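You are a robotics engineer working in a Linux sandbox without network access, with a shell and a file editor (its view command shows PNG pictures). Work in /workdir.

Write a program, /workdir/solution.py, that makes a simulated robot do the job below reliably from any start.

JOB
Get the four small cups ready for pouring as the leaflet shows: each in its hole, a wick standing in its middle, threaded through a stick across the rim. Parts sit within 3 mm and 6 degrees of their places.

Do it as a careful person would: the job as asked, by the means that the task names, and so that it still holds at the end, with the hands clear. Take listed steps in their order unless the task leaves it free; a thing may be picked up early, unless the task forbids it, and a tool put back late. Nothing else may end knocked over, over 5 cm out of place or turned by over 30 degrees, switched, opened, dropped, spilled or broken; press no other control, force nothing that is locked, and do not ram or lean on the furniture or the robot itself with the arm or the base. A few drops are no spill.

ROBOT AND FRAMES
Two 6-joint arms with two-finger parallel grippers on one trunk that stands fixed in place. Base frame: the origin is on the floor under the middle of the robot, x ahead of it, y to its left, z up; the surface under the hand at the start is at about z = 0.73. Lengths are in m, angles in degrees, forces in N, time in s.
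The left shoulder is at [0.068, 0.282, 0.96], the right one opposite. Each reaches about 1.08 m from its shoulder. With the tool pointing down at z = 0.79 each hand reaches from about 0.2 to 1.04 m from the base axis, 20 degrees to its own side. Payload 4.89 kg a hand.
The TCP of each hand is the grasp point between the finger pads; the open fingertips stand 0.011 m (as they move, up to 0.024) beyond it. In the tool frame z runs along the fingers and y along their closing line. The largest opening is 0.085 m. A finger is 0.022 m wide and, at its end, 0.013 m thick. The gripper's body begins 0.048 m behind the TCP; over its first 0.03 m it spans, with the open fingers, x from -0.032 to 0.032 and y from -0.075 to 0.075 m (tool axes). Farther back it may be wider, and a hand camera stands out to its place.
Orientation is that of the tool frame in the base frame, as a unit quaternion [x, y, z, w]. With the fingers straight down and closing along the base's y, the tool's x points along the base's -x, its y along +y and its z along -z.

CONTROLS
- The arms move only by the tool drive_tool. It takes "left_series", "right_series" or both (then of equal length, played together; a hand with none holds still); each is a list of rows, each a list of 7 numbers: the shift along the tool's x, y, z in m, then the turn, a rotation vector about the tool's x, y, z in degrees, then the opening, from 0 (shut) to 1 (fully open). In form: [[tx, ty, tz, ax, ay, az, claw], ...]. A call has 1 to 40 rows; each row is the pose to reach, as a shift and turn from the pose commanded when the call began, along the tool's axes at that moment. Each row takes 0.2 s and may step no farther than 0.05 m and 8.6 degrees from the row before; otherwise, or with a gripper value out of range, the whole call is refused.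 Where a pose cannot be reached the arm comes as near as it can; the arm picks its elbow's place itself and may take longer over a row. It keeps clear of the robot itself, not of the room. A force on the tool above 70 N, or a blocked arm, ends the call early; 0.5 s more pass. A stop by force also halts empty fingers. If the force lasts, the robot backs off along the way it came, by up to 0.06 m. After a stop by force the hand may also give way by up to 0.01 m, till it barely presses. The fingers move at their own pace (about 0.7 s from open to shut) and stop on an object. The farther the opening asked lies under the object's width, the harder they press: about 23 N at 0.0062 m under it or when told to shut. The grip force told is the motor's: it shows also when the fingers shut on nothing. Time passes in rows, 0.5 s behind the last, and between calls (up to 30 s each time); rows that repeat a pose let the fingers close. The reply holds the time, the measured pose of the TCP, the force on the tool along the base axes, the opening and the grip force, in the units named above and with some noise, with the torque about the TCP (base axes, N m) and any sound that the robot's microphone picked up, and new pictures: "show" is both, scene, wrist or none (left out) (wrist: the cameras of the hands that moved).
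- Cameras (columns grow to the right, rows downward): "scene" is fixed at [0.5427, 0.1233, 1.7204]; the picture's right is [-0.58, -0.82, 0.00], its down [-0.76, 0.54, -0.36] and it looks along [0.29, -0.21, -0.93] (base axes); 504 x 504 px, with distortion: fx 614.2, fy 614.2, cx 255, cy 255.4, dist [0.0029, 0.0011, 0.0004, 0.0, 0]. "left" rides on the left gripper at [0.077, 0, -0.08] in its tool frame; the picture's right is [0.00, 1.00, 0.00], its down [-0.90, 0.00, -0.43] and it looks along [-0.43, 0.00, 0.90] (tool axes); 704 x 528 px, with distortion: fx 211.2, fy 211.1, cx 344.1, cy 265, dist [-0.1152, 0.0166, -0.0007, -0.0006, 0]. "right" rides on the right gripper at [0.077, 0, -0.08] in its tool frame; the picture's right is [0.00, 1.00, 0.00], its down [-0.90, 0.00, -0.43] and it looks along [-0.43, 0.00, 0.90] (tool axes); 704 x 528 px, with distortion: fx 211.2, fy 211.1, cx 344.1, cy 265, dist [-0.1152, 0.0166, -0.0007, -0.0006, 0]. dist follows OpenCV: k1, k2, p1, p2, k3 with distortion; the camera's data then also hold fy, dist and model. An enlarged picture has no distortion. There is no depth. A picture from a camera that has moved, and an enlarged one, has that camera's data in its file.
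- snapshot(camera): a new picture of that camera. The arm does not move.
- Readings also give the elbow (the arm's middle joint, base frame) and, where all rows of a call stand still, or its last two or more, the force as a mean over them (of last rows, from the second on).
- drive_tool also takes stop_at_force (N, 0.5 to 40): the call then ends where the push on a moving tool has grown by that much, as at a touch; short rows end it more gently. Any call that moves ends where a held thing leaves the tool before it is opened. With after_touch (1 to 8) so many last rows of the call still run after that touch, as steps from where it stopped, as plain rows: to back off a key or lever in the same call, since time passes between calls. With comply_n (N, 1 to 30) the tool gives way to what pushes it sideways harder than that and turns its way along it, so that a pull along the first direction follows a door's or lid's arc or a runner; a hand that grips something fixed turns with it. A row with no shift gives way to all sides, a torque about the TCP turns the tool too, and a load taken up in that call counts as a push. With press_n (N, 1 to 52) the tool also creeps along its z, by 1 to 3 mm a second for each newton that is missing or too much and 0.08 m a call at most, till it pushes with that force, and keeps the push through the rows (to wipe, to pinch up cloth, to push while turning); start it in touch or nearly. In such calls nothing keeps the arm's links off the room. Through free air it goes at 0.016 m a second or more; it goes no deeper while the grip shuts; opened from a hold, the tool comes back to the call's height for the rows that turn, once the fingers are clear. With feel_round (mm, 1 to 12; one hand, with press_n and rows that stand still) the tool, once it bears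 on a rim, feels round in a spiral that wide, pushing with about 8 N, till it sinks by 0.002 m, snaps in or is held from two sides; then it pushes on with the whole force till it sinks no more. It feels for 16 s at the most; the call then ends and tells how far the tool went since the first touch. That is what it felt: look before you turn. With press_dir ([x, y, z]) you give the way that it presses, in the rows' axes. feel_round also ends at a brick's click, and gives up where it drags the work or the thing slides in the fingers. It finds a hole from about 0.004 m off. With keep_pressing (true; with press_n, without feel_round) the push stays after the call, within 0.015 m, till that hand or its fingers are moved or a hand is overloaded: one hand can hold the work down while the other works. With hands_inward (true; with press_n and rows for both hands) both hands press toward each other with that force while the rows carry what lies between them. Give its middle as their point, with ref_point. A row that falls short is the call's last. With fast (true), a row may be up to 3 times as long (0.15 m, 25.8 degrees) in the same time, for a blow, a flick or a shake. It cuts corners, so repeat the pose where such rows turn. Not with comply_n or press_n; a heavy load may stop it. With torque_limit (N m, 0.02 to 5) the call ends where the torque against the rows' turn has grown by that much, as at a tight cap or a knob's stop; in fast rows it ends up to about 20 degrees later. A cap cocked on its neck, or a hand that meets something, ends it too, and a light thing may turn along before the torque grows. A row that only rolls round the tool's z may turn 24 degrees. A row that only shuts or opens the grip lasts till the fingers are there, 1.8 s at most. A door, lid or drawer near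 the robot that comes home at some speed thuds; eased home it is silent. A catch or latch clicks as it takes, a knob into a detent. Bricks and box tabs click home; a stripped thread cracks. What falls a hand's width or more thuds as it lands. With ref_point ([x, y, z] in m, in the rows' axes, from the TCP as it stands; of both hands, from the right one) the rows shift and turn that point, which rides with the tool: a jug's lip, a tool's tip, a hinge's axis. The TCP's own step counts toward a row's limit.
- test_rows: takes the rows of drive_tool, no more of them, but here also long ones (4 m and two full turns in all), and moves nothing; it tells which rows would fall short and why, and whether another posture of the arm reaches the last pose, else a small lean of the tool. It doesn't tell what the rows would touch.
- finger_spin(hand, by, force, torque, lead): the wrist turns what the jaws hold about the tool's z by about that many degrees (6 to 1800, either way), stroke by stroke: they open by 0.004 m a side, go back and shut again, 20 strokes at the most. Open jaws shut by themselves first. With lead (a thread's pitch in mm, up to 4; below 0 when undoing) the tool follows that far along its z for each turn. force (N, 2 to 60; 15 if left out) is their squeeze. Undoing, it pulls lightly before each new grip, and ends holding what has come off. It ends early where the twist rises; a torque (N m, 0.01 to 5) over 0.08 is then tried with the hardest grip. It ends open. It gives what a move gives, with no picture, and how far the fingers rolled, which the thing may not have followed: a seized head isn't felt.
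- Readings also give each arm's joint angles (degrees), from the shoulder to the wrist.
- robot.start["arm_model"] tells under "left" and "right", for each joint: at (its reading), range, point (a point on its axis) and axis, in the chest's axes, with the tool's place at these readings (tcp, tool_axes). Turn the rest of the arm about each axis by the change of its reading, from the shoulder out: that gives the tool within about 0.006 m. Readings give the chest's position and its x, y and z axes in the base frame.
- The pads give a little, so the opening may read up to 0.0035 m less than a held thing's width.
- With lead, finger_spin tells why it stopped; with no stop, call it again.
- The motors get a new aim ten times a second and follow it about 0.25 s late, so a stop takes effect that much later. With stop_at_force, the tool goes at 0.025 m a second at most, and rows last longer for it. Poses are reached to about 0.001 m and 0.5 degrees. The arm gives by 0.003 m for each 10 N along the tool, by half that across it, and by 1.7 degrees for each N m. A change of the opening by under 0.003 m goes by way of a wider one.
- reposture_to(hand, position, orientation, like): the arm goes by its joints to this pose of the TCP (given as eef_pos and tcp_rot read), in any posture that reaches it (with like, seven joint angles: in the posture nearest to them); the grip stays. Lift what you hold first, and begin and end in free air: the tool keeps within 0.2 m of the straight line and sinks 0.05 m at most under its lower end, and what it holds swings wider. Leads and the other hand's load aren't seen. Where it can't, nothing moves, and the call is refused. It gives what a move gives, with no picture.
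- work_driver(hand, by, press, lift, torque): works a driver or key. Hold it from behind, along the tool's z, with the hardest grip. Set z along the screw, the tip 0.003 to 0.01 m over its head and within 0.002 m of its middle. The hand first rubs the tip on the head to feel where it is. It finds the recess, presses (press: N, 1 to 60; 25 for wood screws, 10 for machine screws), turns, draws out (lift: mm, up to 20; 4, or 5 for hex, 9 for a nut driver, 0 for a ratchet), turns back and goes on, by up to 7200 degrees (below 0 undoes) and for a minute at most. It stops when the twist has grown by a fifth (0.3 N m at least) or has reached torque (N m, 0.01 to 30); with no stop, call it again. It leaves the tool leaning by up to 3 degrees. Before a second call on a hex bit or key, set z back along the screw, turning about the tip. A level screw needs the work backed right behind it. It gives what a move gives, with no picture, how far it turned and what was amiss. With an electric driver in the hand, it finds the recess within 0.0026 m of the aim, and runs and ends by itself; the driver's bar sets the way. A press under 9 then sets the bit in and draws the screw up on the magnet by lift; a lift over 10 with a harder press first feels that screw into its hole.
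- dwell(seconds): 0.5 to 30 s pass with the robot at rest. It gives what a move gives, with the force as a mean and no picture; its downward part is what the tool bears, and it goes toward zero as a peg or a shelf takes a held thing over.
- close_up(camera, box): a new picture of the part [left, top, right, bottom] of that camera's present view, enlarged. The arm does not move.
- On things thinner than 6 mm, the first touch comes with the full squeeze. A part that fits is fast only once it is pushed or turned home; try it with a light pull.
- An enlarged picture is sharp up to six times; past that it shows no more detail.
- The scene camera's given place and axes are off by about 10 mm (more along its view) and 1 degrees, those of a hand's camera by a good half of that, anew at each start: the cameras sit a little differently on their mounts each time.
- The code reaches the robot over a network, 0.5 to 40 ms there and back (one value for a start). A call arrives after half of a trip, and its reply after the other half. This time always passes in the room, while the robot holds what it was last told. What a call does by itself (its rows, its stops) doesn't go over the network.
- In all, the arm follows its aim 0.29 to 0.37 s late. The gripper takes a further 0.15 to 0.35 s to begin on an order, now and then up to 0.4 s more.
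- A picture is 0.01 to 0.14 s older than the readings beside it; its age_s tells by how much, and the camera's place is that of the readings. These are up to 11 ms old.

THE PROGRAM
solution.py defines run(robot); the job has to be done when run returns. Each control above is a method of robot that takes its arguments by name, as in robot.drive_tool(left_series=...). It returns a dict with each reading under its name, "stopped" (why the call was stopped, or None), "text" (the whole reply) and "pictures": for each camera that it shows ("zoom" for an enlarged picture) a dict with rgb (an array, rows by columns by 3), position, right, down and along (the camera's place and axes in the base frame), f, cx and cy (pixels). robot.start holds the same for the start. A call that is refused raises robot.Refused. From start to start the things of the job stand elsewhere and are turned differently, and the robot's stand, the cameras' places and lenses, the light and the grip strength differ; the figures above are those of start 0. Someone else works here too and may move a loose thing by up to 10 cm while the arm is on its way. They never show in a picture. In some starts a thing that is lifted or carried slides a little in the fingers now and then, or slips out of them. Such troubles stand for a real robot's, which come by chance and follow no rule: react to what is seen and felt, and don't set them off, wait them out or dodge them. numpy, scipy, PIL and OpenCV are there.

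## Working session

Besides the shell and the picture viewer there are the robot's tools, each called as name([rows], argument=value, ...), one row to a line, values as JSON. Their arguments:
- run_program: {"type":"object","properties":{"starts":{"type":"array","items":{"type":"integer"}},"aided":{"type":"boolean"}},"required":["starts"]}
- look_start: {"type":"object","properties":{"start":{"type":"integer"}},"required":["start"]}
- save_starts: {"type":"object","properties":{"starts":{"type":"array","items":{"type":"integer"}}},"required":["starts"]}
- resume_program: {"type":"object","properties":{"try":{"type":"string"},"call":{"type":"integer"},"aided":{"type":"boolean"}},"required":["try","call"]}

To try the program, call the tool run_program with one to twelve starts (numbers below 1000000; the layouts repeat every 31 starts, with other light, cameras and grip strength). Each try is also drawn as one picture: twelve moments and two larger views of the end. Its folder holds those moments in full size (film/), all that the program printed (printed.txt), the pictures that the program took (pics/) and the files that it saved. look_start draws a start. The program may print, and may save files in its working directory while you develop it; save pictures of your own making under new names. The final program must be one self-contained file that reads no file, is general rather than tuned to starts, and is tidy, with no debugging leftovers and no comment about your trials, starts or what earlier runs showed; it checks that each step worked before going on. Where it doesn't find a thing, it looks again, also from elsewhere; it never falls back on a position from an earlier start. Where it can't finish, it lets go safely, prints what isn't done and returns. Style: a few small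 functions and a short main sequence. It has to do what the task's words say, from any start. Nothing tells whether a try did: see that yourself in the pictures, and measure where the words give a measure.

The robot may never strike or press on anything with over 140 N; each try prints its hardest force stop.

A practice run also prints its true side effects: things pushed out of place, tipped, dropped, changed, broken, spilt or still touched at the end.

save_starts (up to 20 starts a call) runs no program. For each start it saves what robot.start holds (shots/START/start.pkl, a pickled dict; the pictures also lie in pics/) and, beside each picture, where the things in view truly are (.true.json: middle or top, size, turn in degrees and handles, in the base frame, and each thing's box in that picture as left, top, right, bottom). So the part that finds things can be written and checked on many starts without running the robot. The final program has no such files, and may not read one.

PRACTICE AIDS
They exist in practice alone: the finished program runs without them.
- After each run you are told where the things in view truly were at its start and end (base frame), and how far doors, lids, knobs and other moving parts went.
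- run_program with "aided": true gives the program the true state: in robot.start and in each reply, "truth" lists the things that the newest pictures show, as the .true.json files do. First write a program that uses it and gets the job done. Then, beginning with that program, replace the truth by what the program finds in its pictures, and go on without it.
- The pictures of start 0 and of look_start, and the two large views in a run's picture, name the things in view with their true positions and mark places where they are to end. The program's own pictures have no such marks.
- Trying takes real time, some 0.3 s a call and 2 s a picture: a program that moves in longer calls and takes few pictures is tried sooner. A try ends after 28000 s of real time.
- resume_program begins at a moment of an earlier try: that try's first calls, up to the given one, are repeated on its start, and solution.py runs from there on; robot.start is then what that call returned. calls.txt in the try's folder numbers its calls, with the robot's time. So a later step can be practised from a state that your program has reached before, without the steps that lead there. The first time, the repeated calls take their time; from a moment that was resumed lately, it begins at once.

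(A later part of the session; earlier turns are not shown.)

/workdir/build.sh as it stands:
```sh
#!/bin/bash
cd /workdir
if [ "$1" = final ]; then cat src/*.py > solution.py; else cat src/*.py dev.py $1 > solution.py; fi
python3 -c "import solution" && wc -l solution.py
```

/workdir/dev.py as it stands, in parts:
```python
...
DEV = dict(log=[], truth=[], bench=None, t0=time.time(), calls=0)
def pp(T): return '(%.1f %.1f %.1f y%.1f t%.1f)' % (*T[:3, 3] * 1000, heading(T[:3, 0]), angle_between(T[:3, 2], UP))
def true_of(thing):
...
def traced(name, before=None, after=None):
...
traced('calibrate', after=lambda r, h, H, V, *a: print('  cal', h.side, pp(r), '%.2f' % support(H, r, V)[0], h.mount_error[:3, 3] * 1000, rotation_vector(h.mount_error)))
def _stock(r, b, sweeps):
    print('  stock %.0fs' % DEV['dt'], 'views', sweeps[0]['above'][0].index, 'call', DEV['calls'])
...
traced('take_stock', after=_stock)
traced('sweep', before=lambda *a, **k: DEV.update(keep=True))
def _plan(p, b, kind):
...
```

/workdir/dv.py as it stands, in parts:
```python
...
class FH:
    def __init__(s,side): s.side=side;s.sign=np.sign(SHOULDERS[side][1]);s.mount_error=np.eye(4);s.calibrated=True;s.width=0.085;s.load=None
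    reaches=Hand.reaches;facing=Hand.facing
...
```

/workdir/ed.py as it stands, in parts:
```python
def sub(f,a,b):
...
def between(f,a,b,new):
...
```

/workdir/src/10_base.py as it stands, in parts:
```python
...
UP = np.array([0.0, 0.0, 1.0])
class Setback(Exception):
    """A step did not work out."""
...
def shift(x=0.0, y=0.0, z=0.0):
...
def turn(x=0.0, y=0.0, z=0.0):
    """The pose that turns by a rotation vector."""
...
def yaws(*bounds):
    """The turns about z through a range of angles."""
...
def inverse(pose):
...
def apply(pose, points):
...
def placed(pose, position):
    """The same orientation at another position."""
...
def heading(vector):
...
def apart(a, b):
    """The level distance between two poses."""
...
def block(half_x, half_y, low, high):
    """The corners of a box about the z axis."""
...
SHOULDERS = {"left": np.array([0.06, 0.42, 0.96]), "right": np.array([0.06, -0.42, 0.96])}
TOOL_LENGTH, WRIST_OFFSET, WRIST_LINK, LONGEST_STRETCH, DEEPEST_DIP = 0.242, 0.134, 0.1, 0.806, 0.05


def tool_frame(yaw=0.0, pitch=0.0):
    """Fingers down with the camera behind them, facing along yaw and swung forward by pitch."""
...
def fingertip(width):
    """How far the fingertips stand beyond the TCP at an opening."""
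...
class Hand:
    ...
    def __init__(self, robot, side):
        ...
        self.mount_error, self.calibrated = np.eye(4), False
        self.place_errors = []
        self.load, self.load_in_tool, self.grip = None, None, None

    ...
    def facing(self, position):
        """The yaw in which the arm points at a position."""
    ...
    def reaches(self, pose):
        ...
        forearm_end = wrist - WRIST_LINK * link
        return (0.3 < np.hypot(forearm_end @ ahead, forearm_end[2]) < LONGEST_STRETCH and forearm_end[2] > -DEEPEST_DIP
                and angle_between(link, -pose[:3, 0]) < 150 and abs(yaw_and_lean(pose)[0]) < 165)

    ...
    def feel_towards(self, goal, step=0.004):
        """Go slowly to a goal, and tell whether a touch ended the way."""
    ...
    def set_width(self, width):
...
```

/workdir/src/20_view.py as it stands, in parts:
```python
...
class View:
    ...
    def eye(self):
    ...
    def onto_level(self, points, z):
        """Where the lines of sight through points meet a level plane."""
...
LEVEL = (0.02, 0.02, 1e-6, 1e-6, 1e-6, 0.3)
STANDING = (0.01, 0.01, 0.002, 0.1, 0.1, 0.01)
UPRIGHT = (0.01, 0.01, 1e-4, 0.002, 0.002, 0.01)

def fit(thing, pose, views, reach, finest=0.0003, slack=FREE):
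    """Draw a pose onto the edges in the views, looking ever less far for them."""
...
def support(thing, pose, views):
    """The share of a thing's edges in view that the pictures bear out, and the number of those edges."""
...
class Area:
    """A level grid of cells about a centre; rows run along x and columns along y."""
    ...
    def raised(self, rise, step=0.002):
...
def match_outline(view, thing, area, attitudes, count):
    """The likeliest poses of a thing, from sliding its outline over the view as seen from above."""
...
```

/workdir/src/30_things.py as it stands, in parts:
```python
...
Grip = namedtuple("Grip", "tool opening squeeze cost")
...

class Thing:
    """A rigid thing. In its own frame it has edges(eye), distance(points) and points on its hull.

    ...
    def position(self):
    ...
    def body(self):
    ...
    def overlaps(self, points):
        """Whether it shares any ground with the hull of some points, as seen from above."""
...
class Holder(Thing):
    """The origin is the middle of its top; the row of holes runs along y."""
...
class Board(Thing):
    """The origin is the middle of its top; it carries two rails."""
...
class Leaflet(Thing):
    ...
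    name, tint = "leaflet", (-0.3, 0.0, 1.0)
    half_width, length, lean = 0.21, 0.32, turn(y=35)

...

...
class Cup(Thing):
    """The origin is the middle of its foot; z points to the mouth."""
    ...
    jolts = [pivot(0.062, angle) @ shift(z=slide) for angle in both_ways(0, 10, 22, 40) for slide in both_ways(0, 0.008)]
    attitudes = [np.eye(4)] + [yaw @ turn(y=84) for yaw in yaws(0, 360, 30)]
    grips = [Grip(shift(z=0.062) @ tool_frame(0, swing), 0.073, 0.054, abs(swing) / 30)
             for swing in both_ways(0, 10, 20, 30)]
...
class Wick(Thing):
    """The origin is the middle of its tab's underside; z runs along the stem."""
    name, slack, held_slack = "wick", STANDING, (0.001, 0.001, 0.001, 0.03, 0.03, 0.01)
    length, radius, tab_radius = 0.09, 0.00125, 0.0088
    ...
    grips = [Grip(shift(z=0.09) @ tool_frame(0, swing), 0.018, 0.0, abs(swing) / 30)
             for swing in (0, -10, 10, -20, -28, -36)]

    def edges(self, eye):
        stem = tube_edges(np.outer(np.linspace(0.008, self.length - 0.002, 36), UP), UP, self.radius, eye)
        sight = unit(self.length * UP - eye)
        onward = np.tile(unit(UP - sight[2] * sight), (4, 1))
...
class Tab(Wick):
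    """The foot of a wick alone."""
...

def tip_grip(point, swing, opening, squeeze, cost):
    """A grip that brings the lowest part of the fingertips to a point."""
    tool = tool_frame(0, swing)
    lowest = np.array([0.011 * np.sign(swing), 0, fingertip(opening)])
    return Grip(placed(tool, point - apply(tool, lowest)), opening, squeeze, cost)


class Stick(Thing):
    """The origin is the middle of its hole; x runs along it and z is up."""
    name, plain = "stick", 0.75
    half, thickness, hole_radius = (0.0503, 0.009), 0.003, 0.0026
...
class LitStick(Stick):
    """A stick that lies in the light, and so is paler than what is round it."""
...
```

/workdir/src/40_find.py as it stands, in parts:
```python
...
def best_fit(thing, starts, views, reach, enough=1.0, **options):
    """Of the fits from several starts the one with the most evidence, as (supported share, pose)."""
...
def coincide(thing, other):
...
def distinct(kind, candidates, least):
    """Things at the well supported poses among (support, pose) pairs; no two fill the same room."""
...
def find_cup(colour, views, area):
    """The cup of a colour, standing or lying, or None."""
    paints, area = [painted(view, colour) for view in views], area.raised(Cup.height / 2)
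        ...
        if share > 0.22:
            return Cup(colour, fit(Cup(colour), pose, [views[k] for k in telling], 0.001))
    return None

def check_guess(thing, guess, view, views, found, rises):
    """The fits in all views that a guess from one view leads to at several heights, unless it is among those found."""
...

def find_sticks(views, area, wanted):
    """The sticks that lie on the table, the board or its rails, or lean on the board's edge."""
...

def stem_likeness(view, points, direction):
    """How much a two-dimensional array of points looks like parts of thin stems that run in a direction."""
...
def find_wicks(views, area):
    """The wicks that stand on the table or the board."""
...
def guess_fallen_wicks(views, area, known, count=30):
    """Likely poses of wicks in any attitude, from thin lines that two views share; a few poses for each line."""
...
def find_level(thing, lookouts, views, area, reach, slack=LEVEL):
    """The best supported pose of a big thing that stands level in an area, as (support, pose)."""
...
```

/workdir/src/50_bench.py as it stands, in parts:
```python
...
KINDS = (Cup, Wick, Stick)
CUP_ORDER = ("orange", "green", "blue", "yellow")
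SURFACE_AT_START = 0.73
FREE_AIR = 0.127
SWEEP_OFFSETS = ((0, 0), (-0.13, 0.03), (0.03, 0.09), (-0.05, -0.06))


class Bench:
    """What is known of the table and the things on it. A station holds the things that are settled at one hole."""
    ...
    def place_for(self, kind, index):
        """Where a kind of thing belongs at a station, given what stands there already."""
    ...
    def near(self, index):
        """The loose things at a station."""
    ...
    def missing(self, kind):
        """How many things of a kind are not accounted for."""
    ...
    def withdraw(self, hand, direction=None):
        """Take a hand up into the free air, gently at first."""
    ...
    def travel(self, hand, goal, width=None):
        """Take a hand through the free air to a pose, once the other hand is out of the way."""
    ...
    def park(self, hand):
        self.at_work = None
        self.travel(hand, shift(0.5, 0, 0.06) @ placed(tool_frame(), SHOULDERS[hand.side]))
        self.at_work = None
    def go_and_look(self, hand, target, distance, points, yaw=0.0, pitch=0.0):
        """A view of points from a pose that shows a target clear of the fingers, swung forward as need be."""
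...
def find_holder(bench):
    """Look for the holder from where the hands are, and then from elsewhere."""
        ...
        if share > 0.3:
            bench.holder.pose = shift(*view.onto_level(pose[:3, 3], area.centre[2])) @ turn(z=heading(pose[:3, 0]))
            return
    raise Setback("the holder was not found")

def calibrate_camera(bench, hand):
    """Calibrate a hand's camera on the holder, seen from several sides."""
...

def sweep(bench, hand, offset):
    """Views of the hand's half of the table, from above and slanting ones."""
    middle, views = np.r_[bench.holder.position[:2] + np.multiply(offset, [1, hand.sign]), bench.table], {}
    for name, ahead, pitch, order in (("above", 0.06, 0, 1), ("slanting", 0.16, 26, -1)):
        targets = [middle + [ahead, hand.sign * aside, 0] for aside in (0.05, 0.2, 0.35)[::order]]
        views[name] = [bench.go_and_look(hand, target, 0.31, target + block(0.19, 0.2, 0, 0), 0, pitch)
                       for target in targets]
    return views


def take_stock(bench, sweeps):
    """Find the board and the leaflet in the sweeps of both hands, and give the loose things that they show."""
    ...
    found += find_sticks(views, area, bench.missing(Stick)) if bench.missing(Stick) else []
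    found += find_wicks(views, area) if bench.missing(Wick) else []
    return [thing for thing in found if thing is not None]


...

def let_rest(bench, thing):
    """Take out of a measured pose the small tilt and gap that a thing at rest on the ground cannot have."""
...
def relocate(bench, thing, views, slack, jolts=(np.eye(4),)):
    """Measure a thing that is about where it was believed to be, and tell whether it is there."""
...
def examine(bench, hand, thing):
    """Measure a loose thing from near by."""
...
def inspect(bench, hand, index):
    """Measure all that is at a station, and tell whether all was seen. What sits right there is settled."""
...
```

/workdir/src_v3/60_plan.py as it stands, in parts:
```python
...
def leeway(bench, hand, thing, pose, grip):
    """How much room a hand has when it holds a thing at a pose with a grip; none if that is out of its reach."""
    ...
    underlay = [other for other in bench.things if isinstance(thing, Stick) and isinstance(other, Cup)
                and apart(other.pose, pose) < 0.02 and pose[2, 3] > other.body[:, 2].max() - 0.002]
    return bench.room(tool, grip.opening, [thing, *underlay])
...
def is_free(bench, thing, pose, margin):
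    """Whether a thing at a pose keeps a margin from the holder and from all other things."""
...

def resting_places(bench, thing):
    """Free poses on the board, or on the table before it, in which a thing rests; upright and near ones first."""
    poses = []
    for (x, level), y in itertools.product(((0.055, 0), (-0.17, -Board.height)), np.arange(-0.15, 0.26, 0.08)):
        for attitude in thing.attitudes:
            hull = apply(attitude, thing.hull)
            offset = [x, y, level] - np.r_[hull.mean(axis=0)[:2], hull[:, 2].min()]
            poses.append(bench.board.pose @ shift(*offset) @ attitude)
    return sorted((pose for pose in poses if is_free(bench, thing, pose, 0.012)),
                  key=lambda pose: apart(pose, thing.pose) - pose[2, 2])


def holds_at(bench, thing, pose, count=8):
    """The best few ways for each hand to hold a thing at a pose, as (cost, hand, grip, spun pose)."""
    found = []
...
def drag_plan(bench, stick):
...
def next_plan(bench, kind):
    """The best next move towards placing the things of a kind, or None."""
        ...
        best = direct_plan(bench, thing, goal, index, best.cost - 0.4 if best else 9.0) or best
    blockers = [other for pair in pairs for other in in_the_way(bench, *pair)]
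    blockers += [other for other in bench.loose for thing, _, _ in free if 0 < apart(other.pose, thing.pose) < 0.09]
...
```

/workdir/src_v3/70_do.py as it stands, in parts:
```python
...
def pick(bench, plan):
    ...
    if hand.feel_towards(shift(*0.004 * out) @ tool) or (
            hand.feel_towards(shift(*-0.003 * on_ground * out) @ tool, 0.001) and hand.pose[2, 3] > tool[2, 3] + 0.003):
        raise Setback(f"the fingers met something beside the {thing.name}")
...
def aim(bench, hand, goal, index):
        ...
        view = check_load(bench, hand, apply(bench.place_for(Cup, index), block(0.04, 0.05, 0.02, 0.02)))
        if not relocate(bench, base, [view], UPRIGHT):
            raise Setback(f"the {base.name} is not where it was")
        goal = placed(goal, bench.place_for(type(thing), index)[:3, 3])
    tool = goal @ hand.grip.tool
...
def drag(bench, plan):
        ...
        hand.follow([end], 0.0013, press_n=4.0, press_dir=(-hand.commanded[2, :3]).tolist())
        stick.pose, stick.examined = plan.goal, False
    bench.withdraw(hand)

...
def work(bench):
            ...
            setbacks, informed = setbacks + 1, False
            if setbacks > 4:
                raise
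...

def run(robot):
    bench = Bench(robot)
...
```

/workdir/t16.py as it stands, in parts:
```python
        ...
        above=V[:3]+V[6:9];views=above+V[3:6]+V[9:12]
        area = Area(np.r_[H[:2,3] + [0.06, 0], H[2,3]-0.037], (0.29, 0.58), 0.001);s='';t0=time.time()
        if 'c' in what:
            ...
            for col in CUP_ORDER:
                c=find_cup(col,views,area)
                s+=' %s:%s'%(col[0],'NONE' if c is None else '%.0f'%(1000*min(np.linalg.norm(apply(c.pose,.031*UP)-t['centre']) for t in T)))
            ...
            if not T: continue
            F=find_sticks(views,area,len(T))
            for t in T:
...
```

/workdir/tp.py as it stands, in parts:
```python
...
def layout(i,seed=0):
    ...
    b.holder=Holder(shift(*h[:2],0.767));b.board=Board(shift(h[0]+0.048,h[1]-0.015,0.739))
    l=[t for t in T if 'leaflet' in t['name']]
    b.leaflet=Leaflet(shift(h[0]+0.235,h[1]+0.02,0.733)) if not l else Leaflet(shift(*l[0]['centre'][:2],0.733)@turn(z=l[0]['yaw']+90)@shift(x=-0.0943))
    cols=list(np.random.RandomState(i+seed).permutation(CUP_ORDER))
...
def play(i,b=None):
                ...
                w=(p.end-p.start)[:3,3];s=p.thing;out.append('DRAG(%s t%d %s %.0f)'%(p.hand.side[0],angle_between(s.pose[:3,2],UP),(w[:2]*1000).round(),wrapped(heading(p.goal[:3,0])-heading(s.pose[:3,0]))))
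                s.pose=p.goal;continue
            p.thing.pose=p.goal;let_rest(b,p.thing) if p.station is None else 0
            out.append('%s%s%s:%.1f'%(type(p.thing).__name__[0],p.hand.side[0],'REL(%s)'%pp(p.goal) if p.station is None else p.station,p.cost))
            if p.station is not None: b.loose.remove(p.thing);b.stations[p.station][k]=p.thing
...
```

View /workdir/v/a.png

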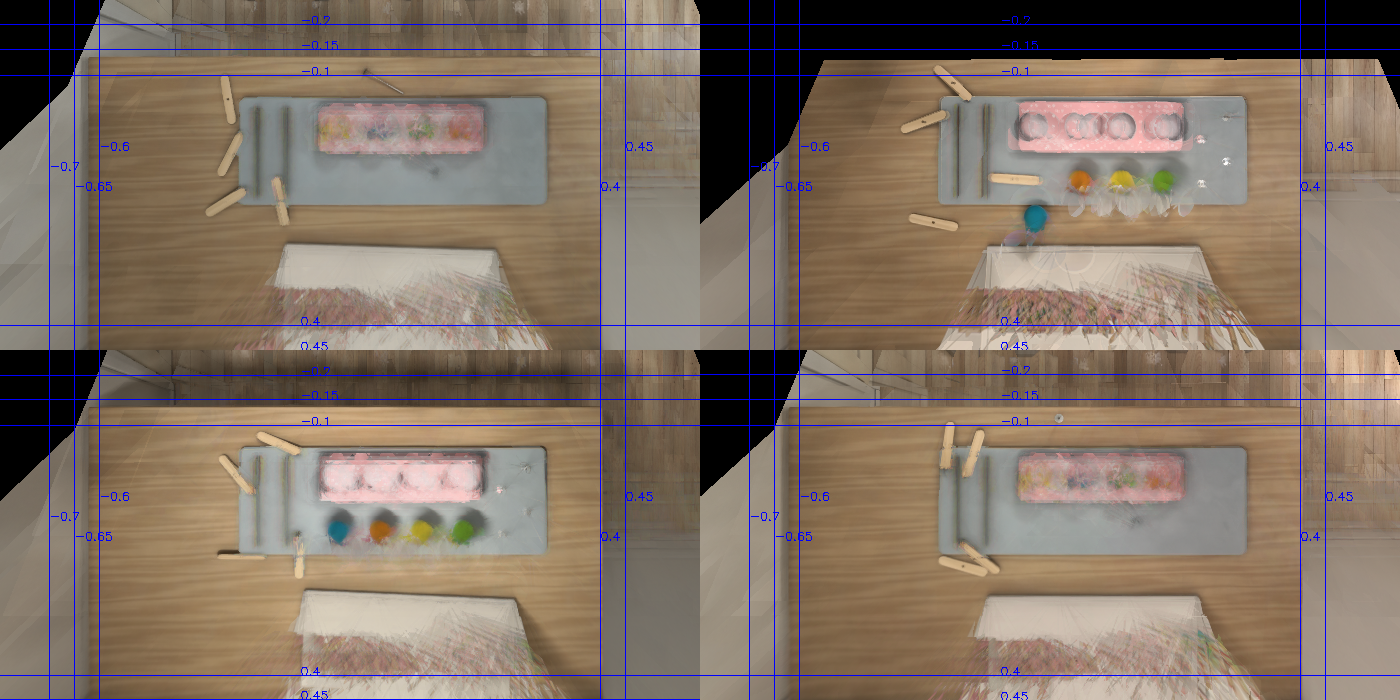

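```bash
cd /workdir && cat > e6.py <<'EOF'
from ed import *
# wall and parking
sub('1','''        self.place_errors = []
''','''        self.place_errors, self.wall = [], -np.inf
''')
sub('1','''        return (0.3 < np.hypot(forearm_end @ ahead, forearm_end[2]) < LONGEST_STRETCH and forearm_end[2] > -DEEPEST_DIP
''','''        outermost = SHOULDERS[self.side][1] + min(forearm_end @ ahead * ahead[1], wrist[1]) - ARM_RADIUS
        return (0.3 < np.hypot(forearm_end @ ahead, forearm_end[2]) < LONGEST_STRETCH
                and forearm_end[2] > -DEEPEST_DIP and outermost > self.wall
''')
sub('1','''TOOL_LENGTH, WRIST_OFFSET, WRIST_LINK, LONGEST_STRETCH, DEEPEST_DIP = 0.242, 0.134, 0.1, 0.806, 0.05
''','''TOOL_LENGTH, WRIST_OFFSET, WRIST_LINK, ARM_RADIUS = 0.242, 0.134, 0.1, 0.075
LONGEST_STRETCH, DEEPEST_DIP = 0.806, 0.05
''')
sub('5','''        self.travel(hand, shift(0.5, 0, 0.06) @ placed(tool_frame(), SHOULDERS[hand.side]))''',
 '''        self.travel(hand, shift(0.47, hand.sign * 0.34, 1.02) @ tool_frame())''')
sub('5','''            bench.holder.pose = shift(*view.onto_level(pose[:3, 3], area.centre[2])) @ turn(z=heading(pose[:3, 0]))
''','''            bench.holder.pose = shift(*view.onto_level(pose[:3, 3], area.centre[2])) @ turn(z=heading(pose[:3, 0]))
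            bench.hands[1].wall = bench.holder.position[1] - ROOM_TO_THE_RIGHT
''')
sub('5','''FREE_AIR = 0.127
SWEEP_OFFSETS = ((0, 0), (-0.13, 0.03), (0.03, 0.09), (-0.05, -0.06))''','''FREE_AIR = 0.127
ROOM_TO_THE_RIGHT = 0.64
SWEEP_OFFSETS = ((0, 0), (-0.11, 0.02), (0.04, 0.05), (-0.05, -0.06))''')
sub('dv.py',"s.width=0.085;s.load=None","s.width=0.085;s.load=None;s.wall=-np.inf")
sub('tp.py',"    l=[t for","    b.hands[1].wall=h[1]-ROOM_TO_THE_RIGHT\n    l=[t for")
sub('tp.py',"shift(x=-0.0943)","shift(x=-0.098)")
sub('3','half_width, length, lean = 0.21, 0.32, turn(y=35)','half_width, length, lean = 0.21, 0.31, turn(y=30)')
# resting places
between('6','def resting_places(','def holds_at','''def resting_places(bench, thing):
    """Free poses on the board, or on the strip of table before it, in which a thing rests; upright and near first."""
    poses = []
    for (x, level), y in itertools.product(((0.055, 0), (-0.14, -Board.height)), np.arange(-0.15, 0.26, 0.08)):
        for attitude in thing.attitudes:
            hull = apply(attitude, thing.hull)
            offset = [x, y, level] - np.r_[hull.mean(axis=0)[:2], hull[:, 2].min()]
            if level == 0 or attitude is thing.attitudes[0] and np.ptp(hull[:, 0]) < 0.065:
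                poses.append(bench.board.pose @ shift(*offset) @ attitude)
    return sorted((pose for pose in poses if is_free(bench, thing, pose, 0.012)),
                  key=lambda pose: apart(pose, thing.pose) - pose[2, 2])


''')
# fallen wicks
sub('3','''def tip_grip(point, swing, opening, squeeze, cost):
    """A grip that brings the lowest part of the fingertips to a point."""
    tool = tool_frame(0, swing)
    lowest = np.array([0.011 * np.sign(swing), 0, fingertip(opening)])
    return Grip(placed(tool, point - apply(tool, lowest)), opening, squeeze, cost)


''','')
sub('3','''class Thing:''','''def tip_grip(point, swing, opening, squeeze, cost, pose=np.eye(4)):
    """A grip that brings the lowest part of the fingertips to a point, for a thing at a pose."""
    tool = tool_frame(0, swing)
    lowest = np.array([0.011 * np.sign(swing), 0, fingertip(opening)])
    return Grip(inverse(pose) @ placed(tool, point - apply(tool, lowest)), opening, squeeze, cost)


class Thing:''')
sub('3','''name, slack, held_slack = "wick", STANDING, (0.001, 0.001, 0.001, 0.03, 0.03, 0.01)''','''name, slack, held_slack = "wick", (0.01, 0.01, 0.002, 0.1, 0.1, 0.1), (0.001, 0.001, 0.001, 0.03, 0.03, 0.03)''')
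sub('2','''STANDING = (0.01, 0.01, 0.002, 0.1, 0.1, 0.01)
''','')
sub('3','''    attitudes = [np.eye(4)]
''','''    attitudes = [np.eye(4)] + [yaw @ turn(y=94.8) for yaw in yaws(0, 360, 30)]
''')
sub('3','''             for swing in (0, -10, 10, -20, -28, -36)]
''','''             for swing in (0, -10, 10, -20, -28, -36)]
    grips += [tip_grip(np.array([-along, 0, 0.0003]), swing, 0.018, 0.0, 2 + 10 * along,
                       shift(z=0.0088) @ turn(y=-94.8))
              for along in (0.074, 0.05, 0.035) for swing in (57, 49, 41, 20, 0)]
''')
sub('5','''    found += find_wicks(views, area) if bench.missing(Wick) else []
    return [thing for thing in found if thing is not None]
''','''    return [thing for thing in found if thing is not None]
''')
between('5','def take_stock(','def let_rest','''def find_fixtures(bench, views, area):
    """Find the board and the leaflet in the views of a sweep, and tell whether both are known."""
    for thing, lookouts, rise in ((bench.board, views[:6:3], Board.height), (bench.leaflet, views[8::3], 0.003)):
        if thing.pose is None:
            share, pose = find_level(thing, lookouts, views, area.raised(rise), 0.004)
            thing.pose = pose if share > 0.25 else None
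    return bench.board.pose is not None and bench.leaflet.pose is not None


def find_fallen_wicks(bench, views, area):
    """The wicks that have come to rest in any attitude, anywhere."""
    found = []
    for starts in guess_fallen_wicks(views, area, [bench.leaflet, *(t for t in bench.things if type(t) is not Cup)]):
        wick = Wick(starts[0])
        screened = [bench.screened(view, wick) for view in views]
        share, pose = best_fit(wick, starts, screened, 0.003)
        if share > 0.57 and support(Tab(), pose, screened)[0] > 0.3:
            found.append((share, pose))
    return distinct(Wick, found, 0)


def take_stock(bench, views, area):
    """Add to the loose things what the views of a sweep show of those that are missing."""
    for colour in CUP_ORDER:
        if not any(isinstance(thing, Cup) and thing.colour == colour for thing in bench.things):
            admit(bench, find_cup(colour, views, area))
    if bench.missing(Stick):
        admit(bench, find_sticks(views, area, [thing for thing in bench.things if isinstance(thing, Stick)]))
    if bench.missing(Wick):
        admit(bench, find_wicks(views, area))
    if bench.missing(Wick):
        admit(bench, find_fallen_wicks(bench, views, area))


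def admit(bench, things):
    """Add things that a sweep shows, unless they are known already. A wick is so thin that it takes a close look."""
    for thing in things:
        if bench.missing(type(thing)) and not any(coincide(thing, other) for other in bench.things):
            bench.loose.append(thing)
            let_rest(bench, thing)
            if isinstance(thing, Wick):
                try:
                    examine(bench, min(bench.hands, key=lambda hand: -hand.sign * thing.position[1]), thing)
                except Setback:
                    bench.loose.remove(thing)


def survey(bench):
    """Check the stations and find all other things anew; look again from elsewhere while something is missing."""
    bench.loose = [thing for index in range(len(CUP_ORDER)) for thing in bench.near(index)]
    for index, station in enumerate(bench.stations):
        if station or bench.near(index):
            inspect(bench, bench.at_work, index)
    area = Area(np.r_[bench.holder.position[:2] + [0.09, -0.09], bench.table], (0.24, 0.5), 0.001)
    for offset in itertools.islice(bench.sweep_offsets, 3):
        hands = sorted(bench.hands, key=lambda hand: hand is not bench.at_work)
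        first, second = (sweep(bench, hand, offset) for hand in hands)
        views = first[:3] + second[:3] + first[3:] + second[3:]
        if find_fixtures(bench, views, area):
            take_stock(bench, views, area)
            if not any(map(bench.missing, KINDS)):
                return
    if bench.board.pose is None or bench.leaflet.pose is None:
        raise Setback("the board or the leaflet was not found")


''')
between('5','def sweep(','def find_fixtures','''def sweep(bench, hand, offset):
    """Six views of the hand's half of the table: from above on the way out, slanting ones on the way back."""
    middle, views = np.r_[bench.holder.position[:2] + np.multiply(offset, [1, hand.sign]), bench.table], []
    for ahead, pitch, order in ((0.06, 0, 1), (0.16, 26, -1)):
        for aside in (0.05, 0.2, 0.35)[::order]:
            target = middle + [ahead, hand.sign * aside, 0]
            views.append(bench.go_and_look(hand, target, 0.31, target + block(0.19, 0.2, 0, 0), 0, pitch))
    return views


''')
sub('4','"""The cup of a colour, standing or lying, or None."""','"""The cup of a colour, standing or lying, in a list that is empty if it is not seen."""')
sub('4','''            return Cup(colour, fit(Cup(colour), pose, [views[k] for k in telling], 0.001))
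    return None''','''            return [Cup(colour, fit(Cup(colour), pose, [views[k] for k in telling], 0.001))]
    return []''')
between('4','def find_sticks(','def stem_likeness','''def find_sticks(views, area, known):
    """The known sticks and those that lie low, lean on the board's edge, or lie on the holder or its cups."""
    stick, found = LitStick(), [(1.0, thing.pose) for thing in known]
    level, rolled = yaws(-90, 90, 5), [yaw @ turn(x=35) for yaw in yaws(0, 360, 6)]
    searches = ((level, 0.01, 0.01), (rolled, 0.01, 0.01), (level, 0.06, 0.02))
    for (attitudes, rise, spread), view in itertools.product(searches, views):
        for guess in match_outline(view, stick, area.raised(rise), attitudes, 5):
            found += check_guess(stick, guess, view, views, found, (0.0, -spread, spread))
        if len(distinct(Stick, found, 0.72)) >= len(Holder.holes):
            break
    return [thing for thing in distinct(Stick, found, 0.55) if thing.body[:, 2].min() > area.centre[2] - 0.005]


''')
sub('3','name, plain = "stick", 0.75','name, doubtful, plain = "stick", 0.5, 0.75')
sub('6','''                and apart(other.pose, pose) < 0.02 and pose[2, 3] > other.body[:, 2].max() - 0.002]''','''                and other.overlaps(apply(pose, thing.hull)) and pose[2, 3] > other.body[:, 2].max() - 0.002]''')
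sub('7','''        if not relocate(bench, base, [view], UPRIGHT):
            raise Setback(f"the {base.name} is not where it was")
''','''        relocate(bench, base, [view], UPRIGHT)
''')
sub('7','hand.pose[2, 3] > tool[2, 3] + 0.003)','hand.pose[2, 3] > tool[2, 3] + 0.002)')
sub('7','if setbacks > 4:','if setbacks > 10:')
# dev
between('dev.py','def _stock(',"traced('sweep'",'''def _stock(r, b, views, area):
    print('  stock %.0fs' % DEV['dt'], 'views', views[0].index, 'call', DEV['calls'], 'missing', [b.missing(k) for k in KINDS])
    DEV['keep'] = False; DEV.pop('shares', 0)
traced('take_stock', after=_stock)
def _admit(b, things):
    for t in things:
        if not any(coincide(t, o) for o in b.things): print('    found', t.name, pp(t.pose), true_of(t))
traced('admit', before=_admit)
''')
sub('t16.py','c=find_cup(col,views,area)','c=(find_cup(col,views,area)+[None])[0]')
sub('t16.py','find_sticks(views,area,len(T))',"find_sticks(views,area,[Stick(shift(*t['centre'])) for t in truth_of(V,'stick') if t['centre'][2]>0.8])")
sub('t16.py','area = Area(np.r_[H[:2,3] + [0.06, 0], H[2,3]-0.037], (0.29, 0.58), 0.001)','area = Area(np.r_[H[:2,3] + [0.09, -0.09], H[2,3]-0.037], (0.24, 0.5), 0.001)')
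EOF
python3 e6.py && ./build.sh && python3 - <<'EOF'
import json
S=set()
for i in range(31):
    for t in json.load(open(f'shots/{i}/pics/000_scene.true.json'))['things']:
        if 'holder' in t['name']: S.add(tuple(t['centre'][:2]))
print(sorted(S))
EOF
(python3 tp.py $(seq 0 15) > o1.txt 2>&1 & python3 tp.py $(seq 16 30) > o2.txt 2>&1; wait); cat o1.txt o2.txt
```

```text
1704 solution.py
[(0.737, -0.105), (0.737, -0.055), (0.737, -0.005), (0.737, 0.045), (0.787, -0.105), (0.787, -0.055), (0.787, -0.005), (0.787, 0.045)]
0 [4, 4, 4] 2s Cr0:1.0 Cl1:0.9 Cr3:0.2 Cl2:0.9 Wl3:1.8 Wl2:0.5 Wl1:0.5 Wl0:0.4 Sr0:2.4 Sr1:3.0 Sr2:3.1 DRAG(r t33 [  0. -25.] 0) Sr3:1.4
1 [4, 4, 4] 8s Cr1:0.7 Cl0:0.8 Cr2:0.6 Cr3:0.6 Wl3:1.8 Wl2:0.6 Wl1:0.5 Wl0:0.4 Sr0:1.8 Sr1:1.2 Sr2:1.7 DRAG(r t0 [ -1. -25.] 0) Sr3:1.4
2 [4, 4, 4] 0s Cr0:0.6 Cl1:0.7 Cr3:0.6 Cl2:0.6 Wl3:0.5 Wl2:0.5 Wl1:0.4 Wl0:0.4 Sl0:1.6 Sr1:1.2 Sr2:1.6 Sr3:1.1
3 [4, 4, 4] 1s Cr2:0.7 Cl0:0.6 Cr1:0.6 Cr3:0.7 Wr3:0.5 Wl2:0.5 Wl1:0.5 Wl0:0.4 Sr0:1.7 Sr1:1.5 Sr2:2.3 Sr3:1.9
4 [4, 4, 4] 2s Cr2:1.0 Cl3:1.2 Cr1:0.5 Cl0:1.0 Wl3:1.8 Wl2:0.5 Wl1:0.5 Wl0:0.4 Sl0:1.8 Sr1:1.7 Sr2:2.4 DRAG(r t37 [24.  3.] 30) Sr3:2.6
5 [4, 4, 4] 1s Cr3:0.7 Cl2:0.9 Cr1:0.6 Cr0:0.6 Wl3:1.8 Wl2:0.6 Wl1:0.5 Wl0:0.4 Sr0:1.8 Sr1:1.9 Sr2:2.4 Sr3:2.4
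6 [4, 4, 4] 1s Cr2:0.3 Cl1:0.7 Cr3:0.6 Cr0:0.9 Wr3:0.5 Wl2:0.5 Wl1:0.5 Wl0:0.4 Sr0:1.5 Sr1:1.7 Sr2:1.8 Sr3:2.2
7 [4, 4, 4] 2s Cr3:0.6 Cl0:0.7 Cr1:0.9 Cl2:0.6 Wl3:0.5 Wl2:0.5 Wl1:0.4 Wl0:0.4 Sr0:1.6 Sr1:2.5 Sr2:3.1 Sr3:2.5
8 [4, 4, 4] 8s Cr3:0.6 Cl0:0.7 Cr1:0.6 Cl2:0.6 Wl3:0.5 Wl2:0.5 Wl1:0.4 Wl0:0.4 Sr0:1.3 Sl1:3.1 Sr2:4.1 DRAG(r t18 [24. -7.] 0) Sr3:2.1
9 [4, 4, 4] 1s Cl0:0.7 Cr3:0.2 Cl2:1.5 Cl1:0.6 Wl3:0.5 Wl2:0.5 Wl1:0.5 Wl0:0.4 Sr0:1.6 Sr1:1.8 Sr2:2.2 Sr3:3.2
10 [4, 4, 4] 2s Cr1:0.6 Cl3:0.5 Cr0:0.3 Cl2:0.6 Wl3:0.5 Wl2:0.5 Wl1:0.4 Wl0:0.4 Sr0:1.7 Sr1:2.4 Sr2:2.4 Sr3:2.6
11 [4, 4, 4] 7s Cr1:0.7 Cl0:1.2 Cr3:0.2 Cr2:1.0 Wr3:1.7 Wr2:1.8 Wl1:0.5 Wl0:1.6 Sr0:2.1 Sr1:1.9 Sr2:2.2 DRAG(r t0 [24.  5.] 30) Sr3:3.0
12 [4, 4, 4] 1s Cl2:0.7 Cl3:1.6 Cr1:0.6 Cl0:1.8 Wl3:0.5 Wl2:0.5 Wl1:0.5 Wl0:0.4 Sr0:1.8 Sr1:1.6 Sr2:2.2 Sr3:1.8
13 [4, 4, 4] 5s Cl2:0.6 Cl0:0.7 Cr3:0.6 Cl1:0.6 Wl3:0.5 Wl2:0.5 Wl1:0.5 Wl0:0.4 Sr0:1.4 Sr1:1.9 Sr2:3.2 Sr3:3.5
14 [4, 4, 4] 1s Cr3:0.6 Cl0:1.0 Cr2:1.8 Cl1:0.9 Wr3:2.2 Wl2:1.7 Wl1:0.4 Wl0:0.4 Sr0:1.7 Sr1:1.2 Sr2:2.3 Sr3:1.9
15 [4, 4, 4] 3s Cr0:0.6 Cl1:0.7 Cr3:0.2 Cr2:0.6 Wr3:0.5 Wl2:0.5 Wl1:0.5 Wl0:0.4 Sr0:2.1 Sr1:1.8 Sr2:2.9 Sr3:2.8
16 [4, 4, 4] 1s Cr1:0.6 Cl2:0.9 Cr3:0.6 Cl0:0.6 Wl3:0.5 Wl2:0.5 Wl1:0.4 Wl0:0.4 Sr0:1.3 Sl1:1.5 Sr2:1.1 Sr3:1.9
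17 [4, 4, 4] 6s Cr3:0.6 Cl1:0.7 Cr2:0.9 NONE(['974.0 -32.2 752.4 yaw -90.00 tilt 83.0']) Wr3:2.2 Wl2:1.7 Wl1:0.4 Wl0:0.4 Sr0:1.2 Sr1:1.5 Sr2:3.1 Sr3:3.0
18 [4, 4, 4] 16s Cr2:0.6 Cl0:0.4 Cr1:0.5 Cr3:1.0 Wl3:1.8 Wl2:0.6 Wl1:0.5 Wl0:0.4 Sr0:2.1 Sr1:1.5 DRAG(r t10 [ 0. 25.] 0) Sr2:2.1 Sr3:2.6
19 [4, 4, 4] 11s Cr1:0.6 Cl2:0.9 Cr3:1.4 Cr0:0.6 Wl3:1.8 Wl2:0.6 Wl1:0.5 Wl0:0.4 Sr0:1.6 Sr1:1.4 Sr2:1.6 DRAG(r t0 [-25.  -1.] 0) Sr3:3.2
20 [4, 4, 4] 13s Cr3:0.6 Cl2:0.9 Cr1:0.9 Cr0:0.9 Wr3:1.7 Wr2:1.8 Wl1:0.5 Wl0:1.6 Sr0:1.8 Sr1:1.8 Sr2:1.9 DRAG(r t0 [-70.  -4.] 0) Sr3:2.5
21 [4, 4, 4] 0s Cr1:0.6 Cl0:0.9 Cr2:0.6 Cl3:0.3 Wl3:0.5 Wl2:0.5 Wl1:0.4 Wl0:0.4 Sr0:1.2 Sr1:1.7 Sr2:1.6 Sr3:1.5
22 [4, 4, 4] 1s Cr1:0.6 Cl0:0.9 Cr2:0.5 Cl3:0.3 Wl3:0.5 Wl2:0.5 Wl1:0.4 Wl0:0.4 Sl0:1.6 Sr1:1.6 Sr2:1.5 Sr3:3.1
23 [4, 4, 4] 5s Cr3:0.6 Cl2:0.9 Cr0:0.2 Cr1:0.5 Wl3:1.8 Wl2:0.6 Wl1:0.5 Wl0:0.4 Sr0:1.6 Sr1:1.6 Sr2:1.4 Sr3:2.7
24 [4, 4, 4] 0s Cr2:0.6 Cl0:0.7 Cr1:0.5 Cr3:0.6 Wl3:1.8 Wl2:0.6 Wl1:0.5 Wl0:0.4 Sr0:1.6 Sr1:1.2 Sr2:1.9 Sr3:1.6
25 [4, 4, 4] 1s Cr0:0.7 Cl2:0.5 Cr3:0.7 Cr1:0.6 Wr3:0.5 Wl2:0.5 Wl1:0.5 Wl0:0.4 Sr0:1.1 Sr1:1.8 Sr2:2.3 Sr3:2.1
26 [4, 4, 4] 5s Cl1:0.6 Cl2:1.0 Cl0:1.0 Cl3:1.4 Wl3:0.5 Wl2:0.5 Wl1:0.5 Wl0:0.4 Sl0:1.4 Sr1:2.6 Sr2:3.4 Sr3:4.6
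27 [4, 4, 4] 1s Cr3:0.6 Cl0:0.7 Cr2:0.9 Cl1:0.6 Wl3:0.5 Wl2:0.5 Wl1:0.4 Wl0:0.4 Sl0:1.2 Sr1:1.7 Sr2:1.7 Sr3:2.4
28 [4, 4, 4] 1s Cr1:0.6 Cl3:0.9 Cr2:0.5 Cr0:0.6 Wl3:1.8 Wl2:0.6 Wl1:0.5 Wl0:0.4 Sr0:1.6 Sr1:1.5 Sr2:2.3 Sr3:2.6
29 [4, 4, 4] 2s Cr1:0.6 Cl0:0.8 Cr2:0.6 Cr3:1.4 Wr3:0.5 Wl2:0.5 Wl1:0.5 Wl0:0.4 Sr0:2.2 Sr1:2.5 Sr2:2.6 DRAG(r t32 [ 20. -15.] 0) Sr3:1.7
30 [4, 4, 4] 21s Cl1:1.0 Cl3:0.6 Cr2:0.9 Cl0:1.0 Wl3:0.5 Wl2:0.5 Wl1:0.5 Wl0:0.4 Sr0:2.6 Sr1:2.7 Sr2:2.4 DRAG(r t0 [-24.   7.] 30) Sr3:3.3
```

```bash
cd /workdir && cat > e7.py <<'EOF'
from ed import *
sub('6','''    blockers = [other for pair''','''    if best and kind is Stick and best.thing.drags < 2 and leeway(bench, best.hand, best.thing, best.start,
                                                                  best.grip) < 0.002:
        best = drag_plan(bench, best.thing) or best
    blockers = [other for pair''')
sub('3','''name, doubtful, plain = "stick", 0.5, 0.75''','''name, doubtful, plain, drags = "stick", 0.5, 0.75, 0''')
sub('7','''        stick.pose, stick.examined = plan.goal, False
''','''        stick.pose, stick.examined, stick.drags = plan.goal, False, stick.drags + 1
''')
between('7','def run(robot):',None,'''def finish(bench):
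    """Let go, take the hands away and tell what is not done."""
    for step in (let_go, *(functools.partial(Bench.park, hand=hand) for hand in bench.hands)):
        try:
            step(bench)
        except Setback as setback:
            print(f"While clearing the hands: {setback}.")
    for colour, station in zip(CUP_ORDER, bench.stations):
        for kind in KINDS:
            if kind not in station:
                print(f"Not done: the {kind.__name__.lower()} at the {colour} cup's hole.")


def run(robot):
    bench = Bench(robot)
    try:
        find_holder(bench)
        bench.park(bench.hands[1])
        for hand in bench.hands:
            calibrate_camera(bench, hand)
        work(bench)
    except Setback as setback:
        print(f"Giving up: {setback}.")
    finish(bench)
''')
sub('tp.py',"s.pose=p.goal;continue","s.pose=p.goal;s.drags+=1;continue")
sub('tp.py',"p.station,p.cost))","p.station,p.cost)+('/%.1f'%(1000*ROOM) if k is Stick else ''))")
sub('tp.py',"            p.thing.pose=p.goal;let","            ROOM=leeway(b,p.hand,p.thing,p.start,p.grip)\n            p.thing.pose=p.goal;let")
EOF
python3 e7.py; (python3 tp.py $(seq 0 15) > o1.txt 2>&1 & python3 tp.py $(seq 16 30) > o2.txt 2>&1; wait); cat o1.txt o2.txt | sed 's/ [CW][lr][0-3]:[0-9.]*//g'
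cat > x_drop.py <<'EOF'


def drop_wicks(bench):
    H = bench.holder.position
    if H[1] > -0.03: spots = [(H + [0.11, 0.1, 0.1], 35, 0), (H + [0.1, -0.1, 0.1], -35, 0), (bench.place_for(Cup, 1)[:3, 3] + [0.008, 0.008, 0.165], 12, 0)]
    else: spots = [(H + [0.1, 0.1, 0.1], 20, 0), (H + [0.12, -0.1, 0.08], 0, -35), (H + [0.02, -0.083, 0.16], 0, 0)]
    for spot, tilt, swing in spots:
        while True:
            plan = next_plan(bench, Wick)
            if not plan.thing.examined: examine(bench, plan.hand, plan.thing)
            elif pick(bench, plan): break
        hand = plan.hand
        tool = placed(tool_frame(hand.facing(spot), -swing) @ turn(x=tilt), spot)
        bench.travel(hand, bench.raised(tool, hand.outline, UP))
        hand.feel_towards(tool)
        hand.load = None
        hand.set_width(0.03)
        bench.withdraw(hand)
    print('dropped, call', DEV['calls'])
    raise Setback('test drop')
_advance = advance
def advance(bench, kind):
    if kind is Wick and not DEV.get('dropped'):
        DEV['dropped'] = True
        drop_wicks(bench)
    _advance(bench, kind)
EOF
./build.sh x_drop.py; python3 - <<'EOF'
import json
for i in range(31):
    print(i,[t['centre'][:2] for t in json.load(open(f'/workdir/shots/{i}/pics/000_scene.true.json'))['things'] if 'holder' in t['name']],end=' ')
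EOF
```

```text
0 [4, 4, 4] 1s Sr0:2.4/4.0 Sr1:3.0/4.0 Sr2:3.1/3.9 DRAG(r t33 [  0. -25.] 0) Sr3:1.4/4.0
1 [4, 4, 4] 7s Sr0:1.8/4.7 Sr1:1.2/13.1 Sr2:1.7/4.0 DRAG(r t0 [ -1. -25.] 0) Sr3:1.4/4.0
2 [4, 4, 4] 0s Sl0:1.6/4.0 Sr1:1.2/13.1 Sr2:1.6/4.9 Sr3:1.1/13.1
3 [4, 4, 4] 1s Sr0:1.7/4.4 Sr1:1.5/4.5 Sr2:2.3/4.0 Sr3:1.9/4.0
4 [4, 4, 4] 2s Sl0:1.8/4.2 Sr1:1.7/3.9 Sr2:2.4/3.4 DRAG(r t37 [24.  3.] 30) Sr3:2.6/4.0
5 [4, 4, 4] 1s Sr0:1.8/4.0 Sr1:1.9/5.0 Sr2:2.4/3.7 Sr3:2.4/4.2
6 [4, 4, 4] 1s Sr0:1.5/6.5 Sr1:1.7/4.0 Sr2:1.8/4.3 Sr3:2.2/4.0
7 [4, 4, 4] 3s Sr0:1.6/3.8 Sr1:2.5/4.0 DRAG(r t0 [24. -7.] 0) Sr2:1.9/4.0 Sr3:2.5/3.4
8 [4, 4, 4] 9s Sr0:1.3/9.0 Sl1:3.1/3.4 Sr2:4.1/2.2 DRAG(r t18 [24. -7.] 0) Sr3:2.1/2.9
9 [4, 4, 4] 2s Sr0:1.6/5.8 Sr1:1.8/4.3 Sr2:2.2/4.0 Sr3:3.2/4.1
10 [4, 4, 4] 2s Sr0:1.7/4.0 Sr1:2.4/4.0 Sr2:2.4/5.4 Sr3:2.6/3.2
11 [4, 4, 4] 5s Sr0:2.1/2.8 Sr1:1.9/4.4 Sr2:2.2/4.0 DRAG(r t0 [24.  5.] 30) Sr3:3.0/4.0
12 [4, 4, 4] 2s Sr0:1.8/3.6 Sr1:1.6/4.0 Sr2:2.2/4.0 Sr3:1.8/3.9
13 [4, 4, 4] 5s Sr0:1.4/7.6 Sr1:1.9/4.0 Sr2:3.2/4.0 Sr3:3.5/4.0
14 [4, 4, 4] 1s Sr0:1.7/4.2 Sr1:1.2/13.1 Sr2:2.3/2.3 Sr3:1.9/4.5
15 [4, 4, 4] 3s Sr0:2.1/3.1 Sr1:1.8/4.0 Sr2:2.9/2.2 Sr3:2.8/3.0
16 [4, 4, 4] 1s Sr0:1.3/11.1 Sl1:1.5/3.8 Sr2:1.1/5.4 Sr3:1.9/4.0
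17 [4, 4, 4] 6s NONE(['974.0 -32.2 752.4 yaw -90.00 tilt 83.0']) Sr0:1.2/13.1 Sr1:1.5/4.6 Sr2:3.1/3.4 Sr3:3.0/4.0
18 [4, 4, 4] 15s Sr0:2.1/4.0 Sr1:1.5/4.0 DRAG(r t10 [ 0. 25.] 0) Sr2:2.1/4.0 Sr3:2.6/4.0
19 [4, 4, 4] 10s Sr0:1.6/4.0 Sr1:1.4/5.8 Sr2:1.6/4.0 DRAG(r t0 [-25.  -1.] 0) Sr3:3.2/3.0
20 [4, 4, 4] 12s Sr0:1.8/4.0 Sr1:1.8/4.0 Sr2:1.9/5.7 DRAG(r t0 [-70.  -4.] 0) Sr3:2.5/4.0
21 [4, 4, 4] 0s Sr0:1.2/13.1 Sr1:1.7/4.1 Sr2:1.6/4.2 Sr3:1.5/4.0
22 [4, 4, 4] 1s Sl0:1.6/3.8 Sr1:1.6/4.4 Sr2:1.5/5.1 Sr3:3.1/4.0
23 [4, 4, 4] 4s Sr0:1.6/4.0 Sr1:1.6/4.0 Sr2:1.4/5.7 Sr3:2.7/4.0
24 [4, 4, 4] 1s Sr0:1.6/4.0 Sr1:1.2/13.1 Sr2:1.9/4.3 Sr3:1.6/4.0
25 [4, 4, 4] 1s Sr0:1.1/4.6 Sr1:1.8/4.0 Sr2:2.3/4.0 Sr3:2.1/2.8
26 [4, 4, 4] 5s Sl0:1.4/4.3 Sr1:2.6/4.0 Sr2:3.4/4.0 Sr3:4.6/4.0
27 [4, 4, 4] 1s Sl0:1.2/3.9 Sr1:1.7/6.0 Sr2:1.7/4.2 Sr3:2.4/4.0
28 [4, 4, 4] 1s Sr0:1.6/4.7 Sr1:1.5/4.8 Sr2:2.3/4.0 Sr3:2.6/4.1
29 [4, 4, 4] 2s Sr0:2.2/3.4 Sr1:2.5/3.2 Sr2:2.6/4.0 DRAG(r t32 [ 20. -15.] 0) Sr3:1.7/4.0
30 [4, 4, 4] 20s Sr0:2.6/4.9 Sr1:2.7/4.7 Sr2:2.4/5.0 DRAG(r t0 [-24.   7.] 30) Sr3:3.3/4.0
1740 solution.py
0 [[0.787, -0.005]] 1 [[0.737, -0.055]] 2 [[0.737, -0.005]] 3 [[0.737, -0.105]] 4 [[0.787, -0.005]] 5 [[0.737, -0.055]] 6 [[0.737, -0.105]] 7 [[0.737, -0.005]] 8 [[0.737, -0.005]] 9 [[0.737, 0.045]] 10 [[0.737, -0.005]] 11 [[0.787, -0.105]] 12 [[0.737, 0.045]] 13 [[0.737, 0.045]] 14 [[0.787, -0.055]] 15 [[0.737, -0.105]] 16 [[0.737, -0.005]] 17 [[0.787, -0.055]] 18 [[0.737, -0.055]] 19 [[0.737, -0.055]] 20 [[0.787, -0.105]] 21 [[0.737, -0.005]] 22 [[0.737, -0.005]] 23 [[0.737, -0.055]] 24 [[0.737, -0.055]] 25 [[0.737, -0.105]] 26 [[0.737, 0.045]] 27 [[0.737, -0.005]] 28 [[0.737, -0.055]] 29 [[0.737, -0.105]] 30 [[0.787, 0.045]] 
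```

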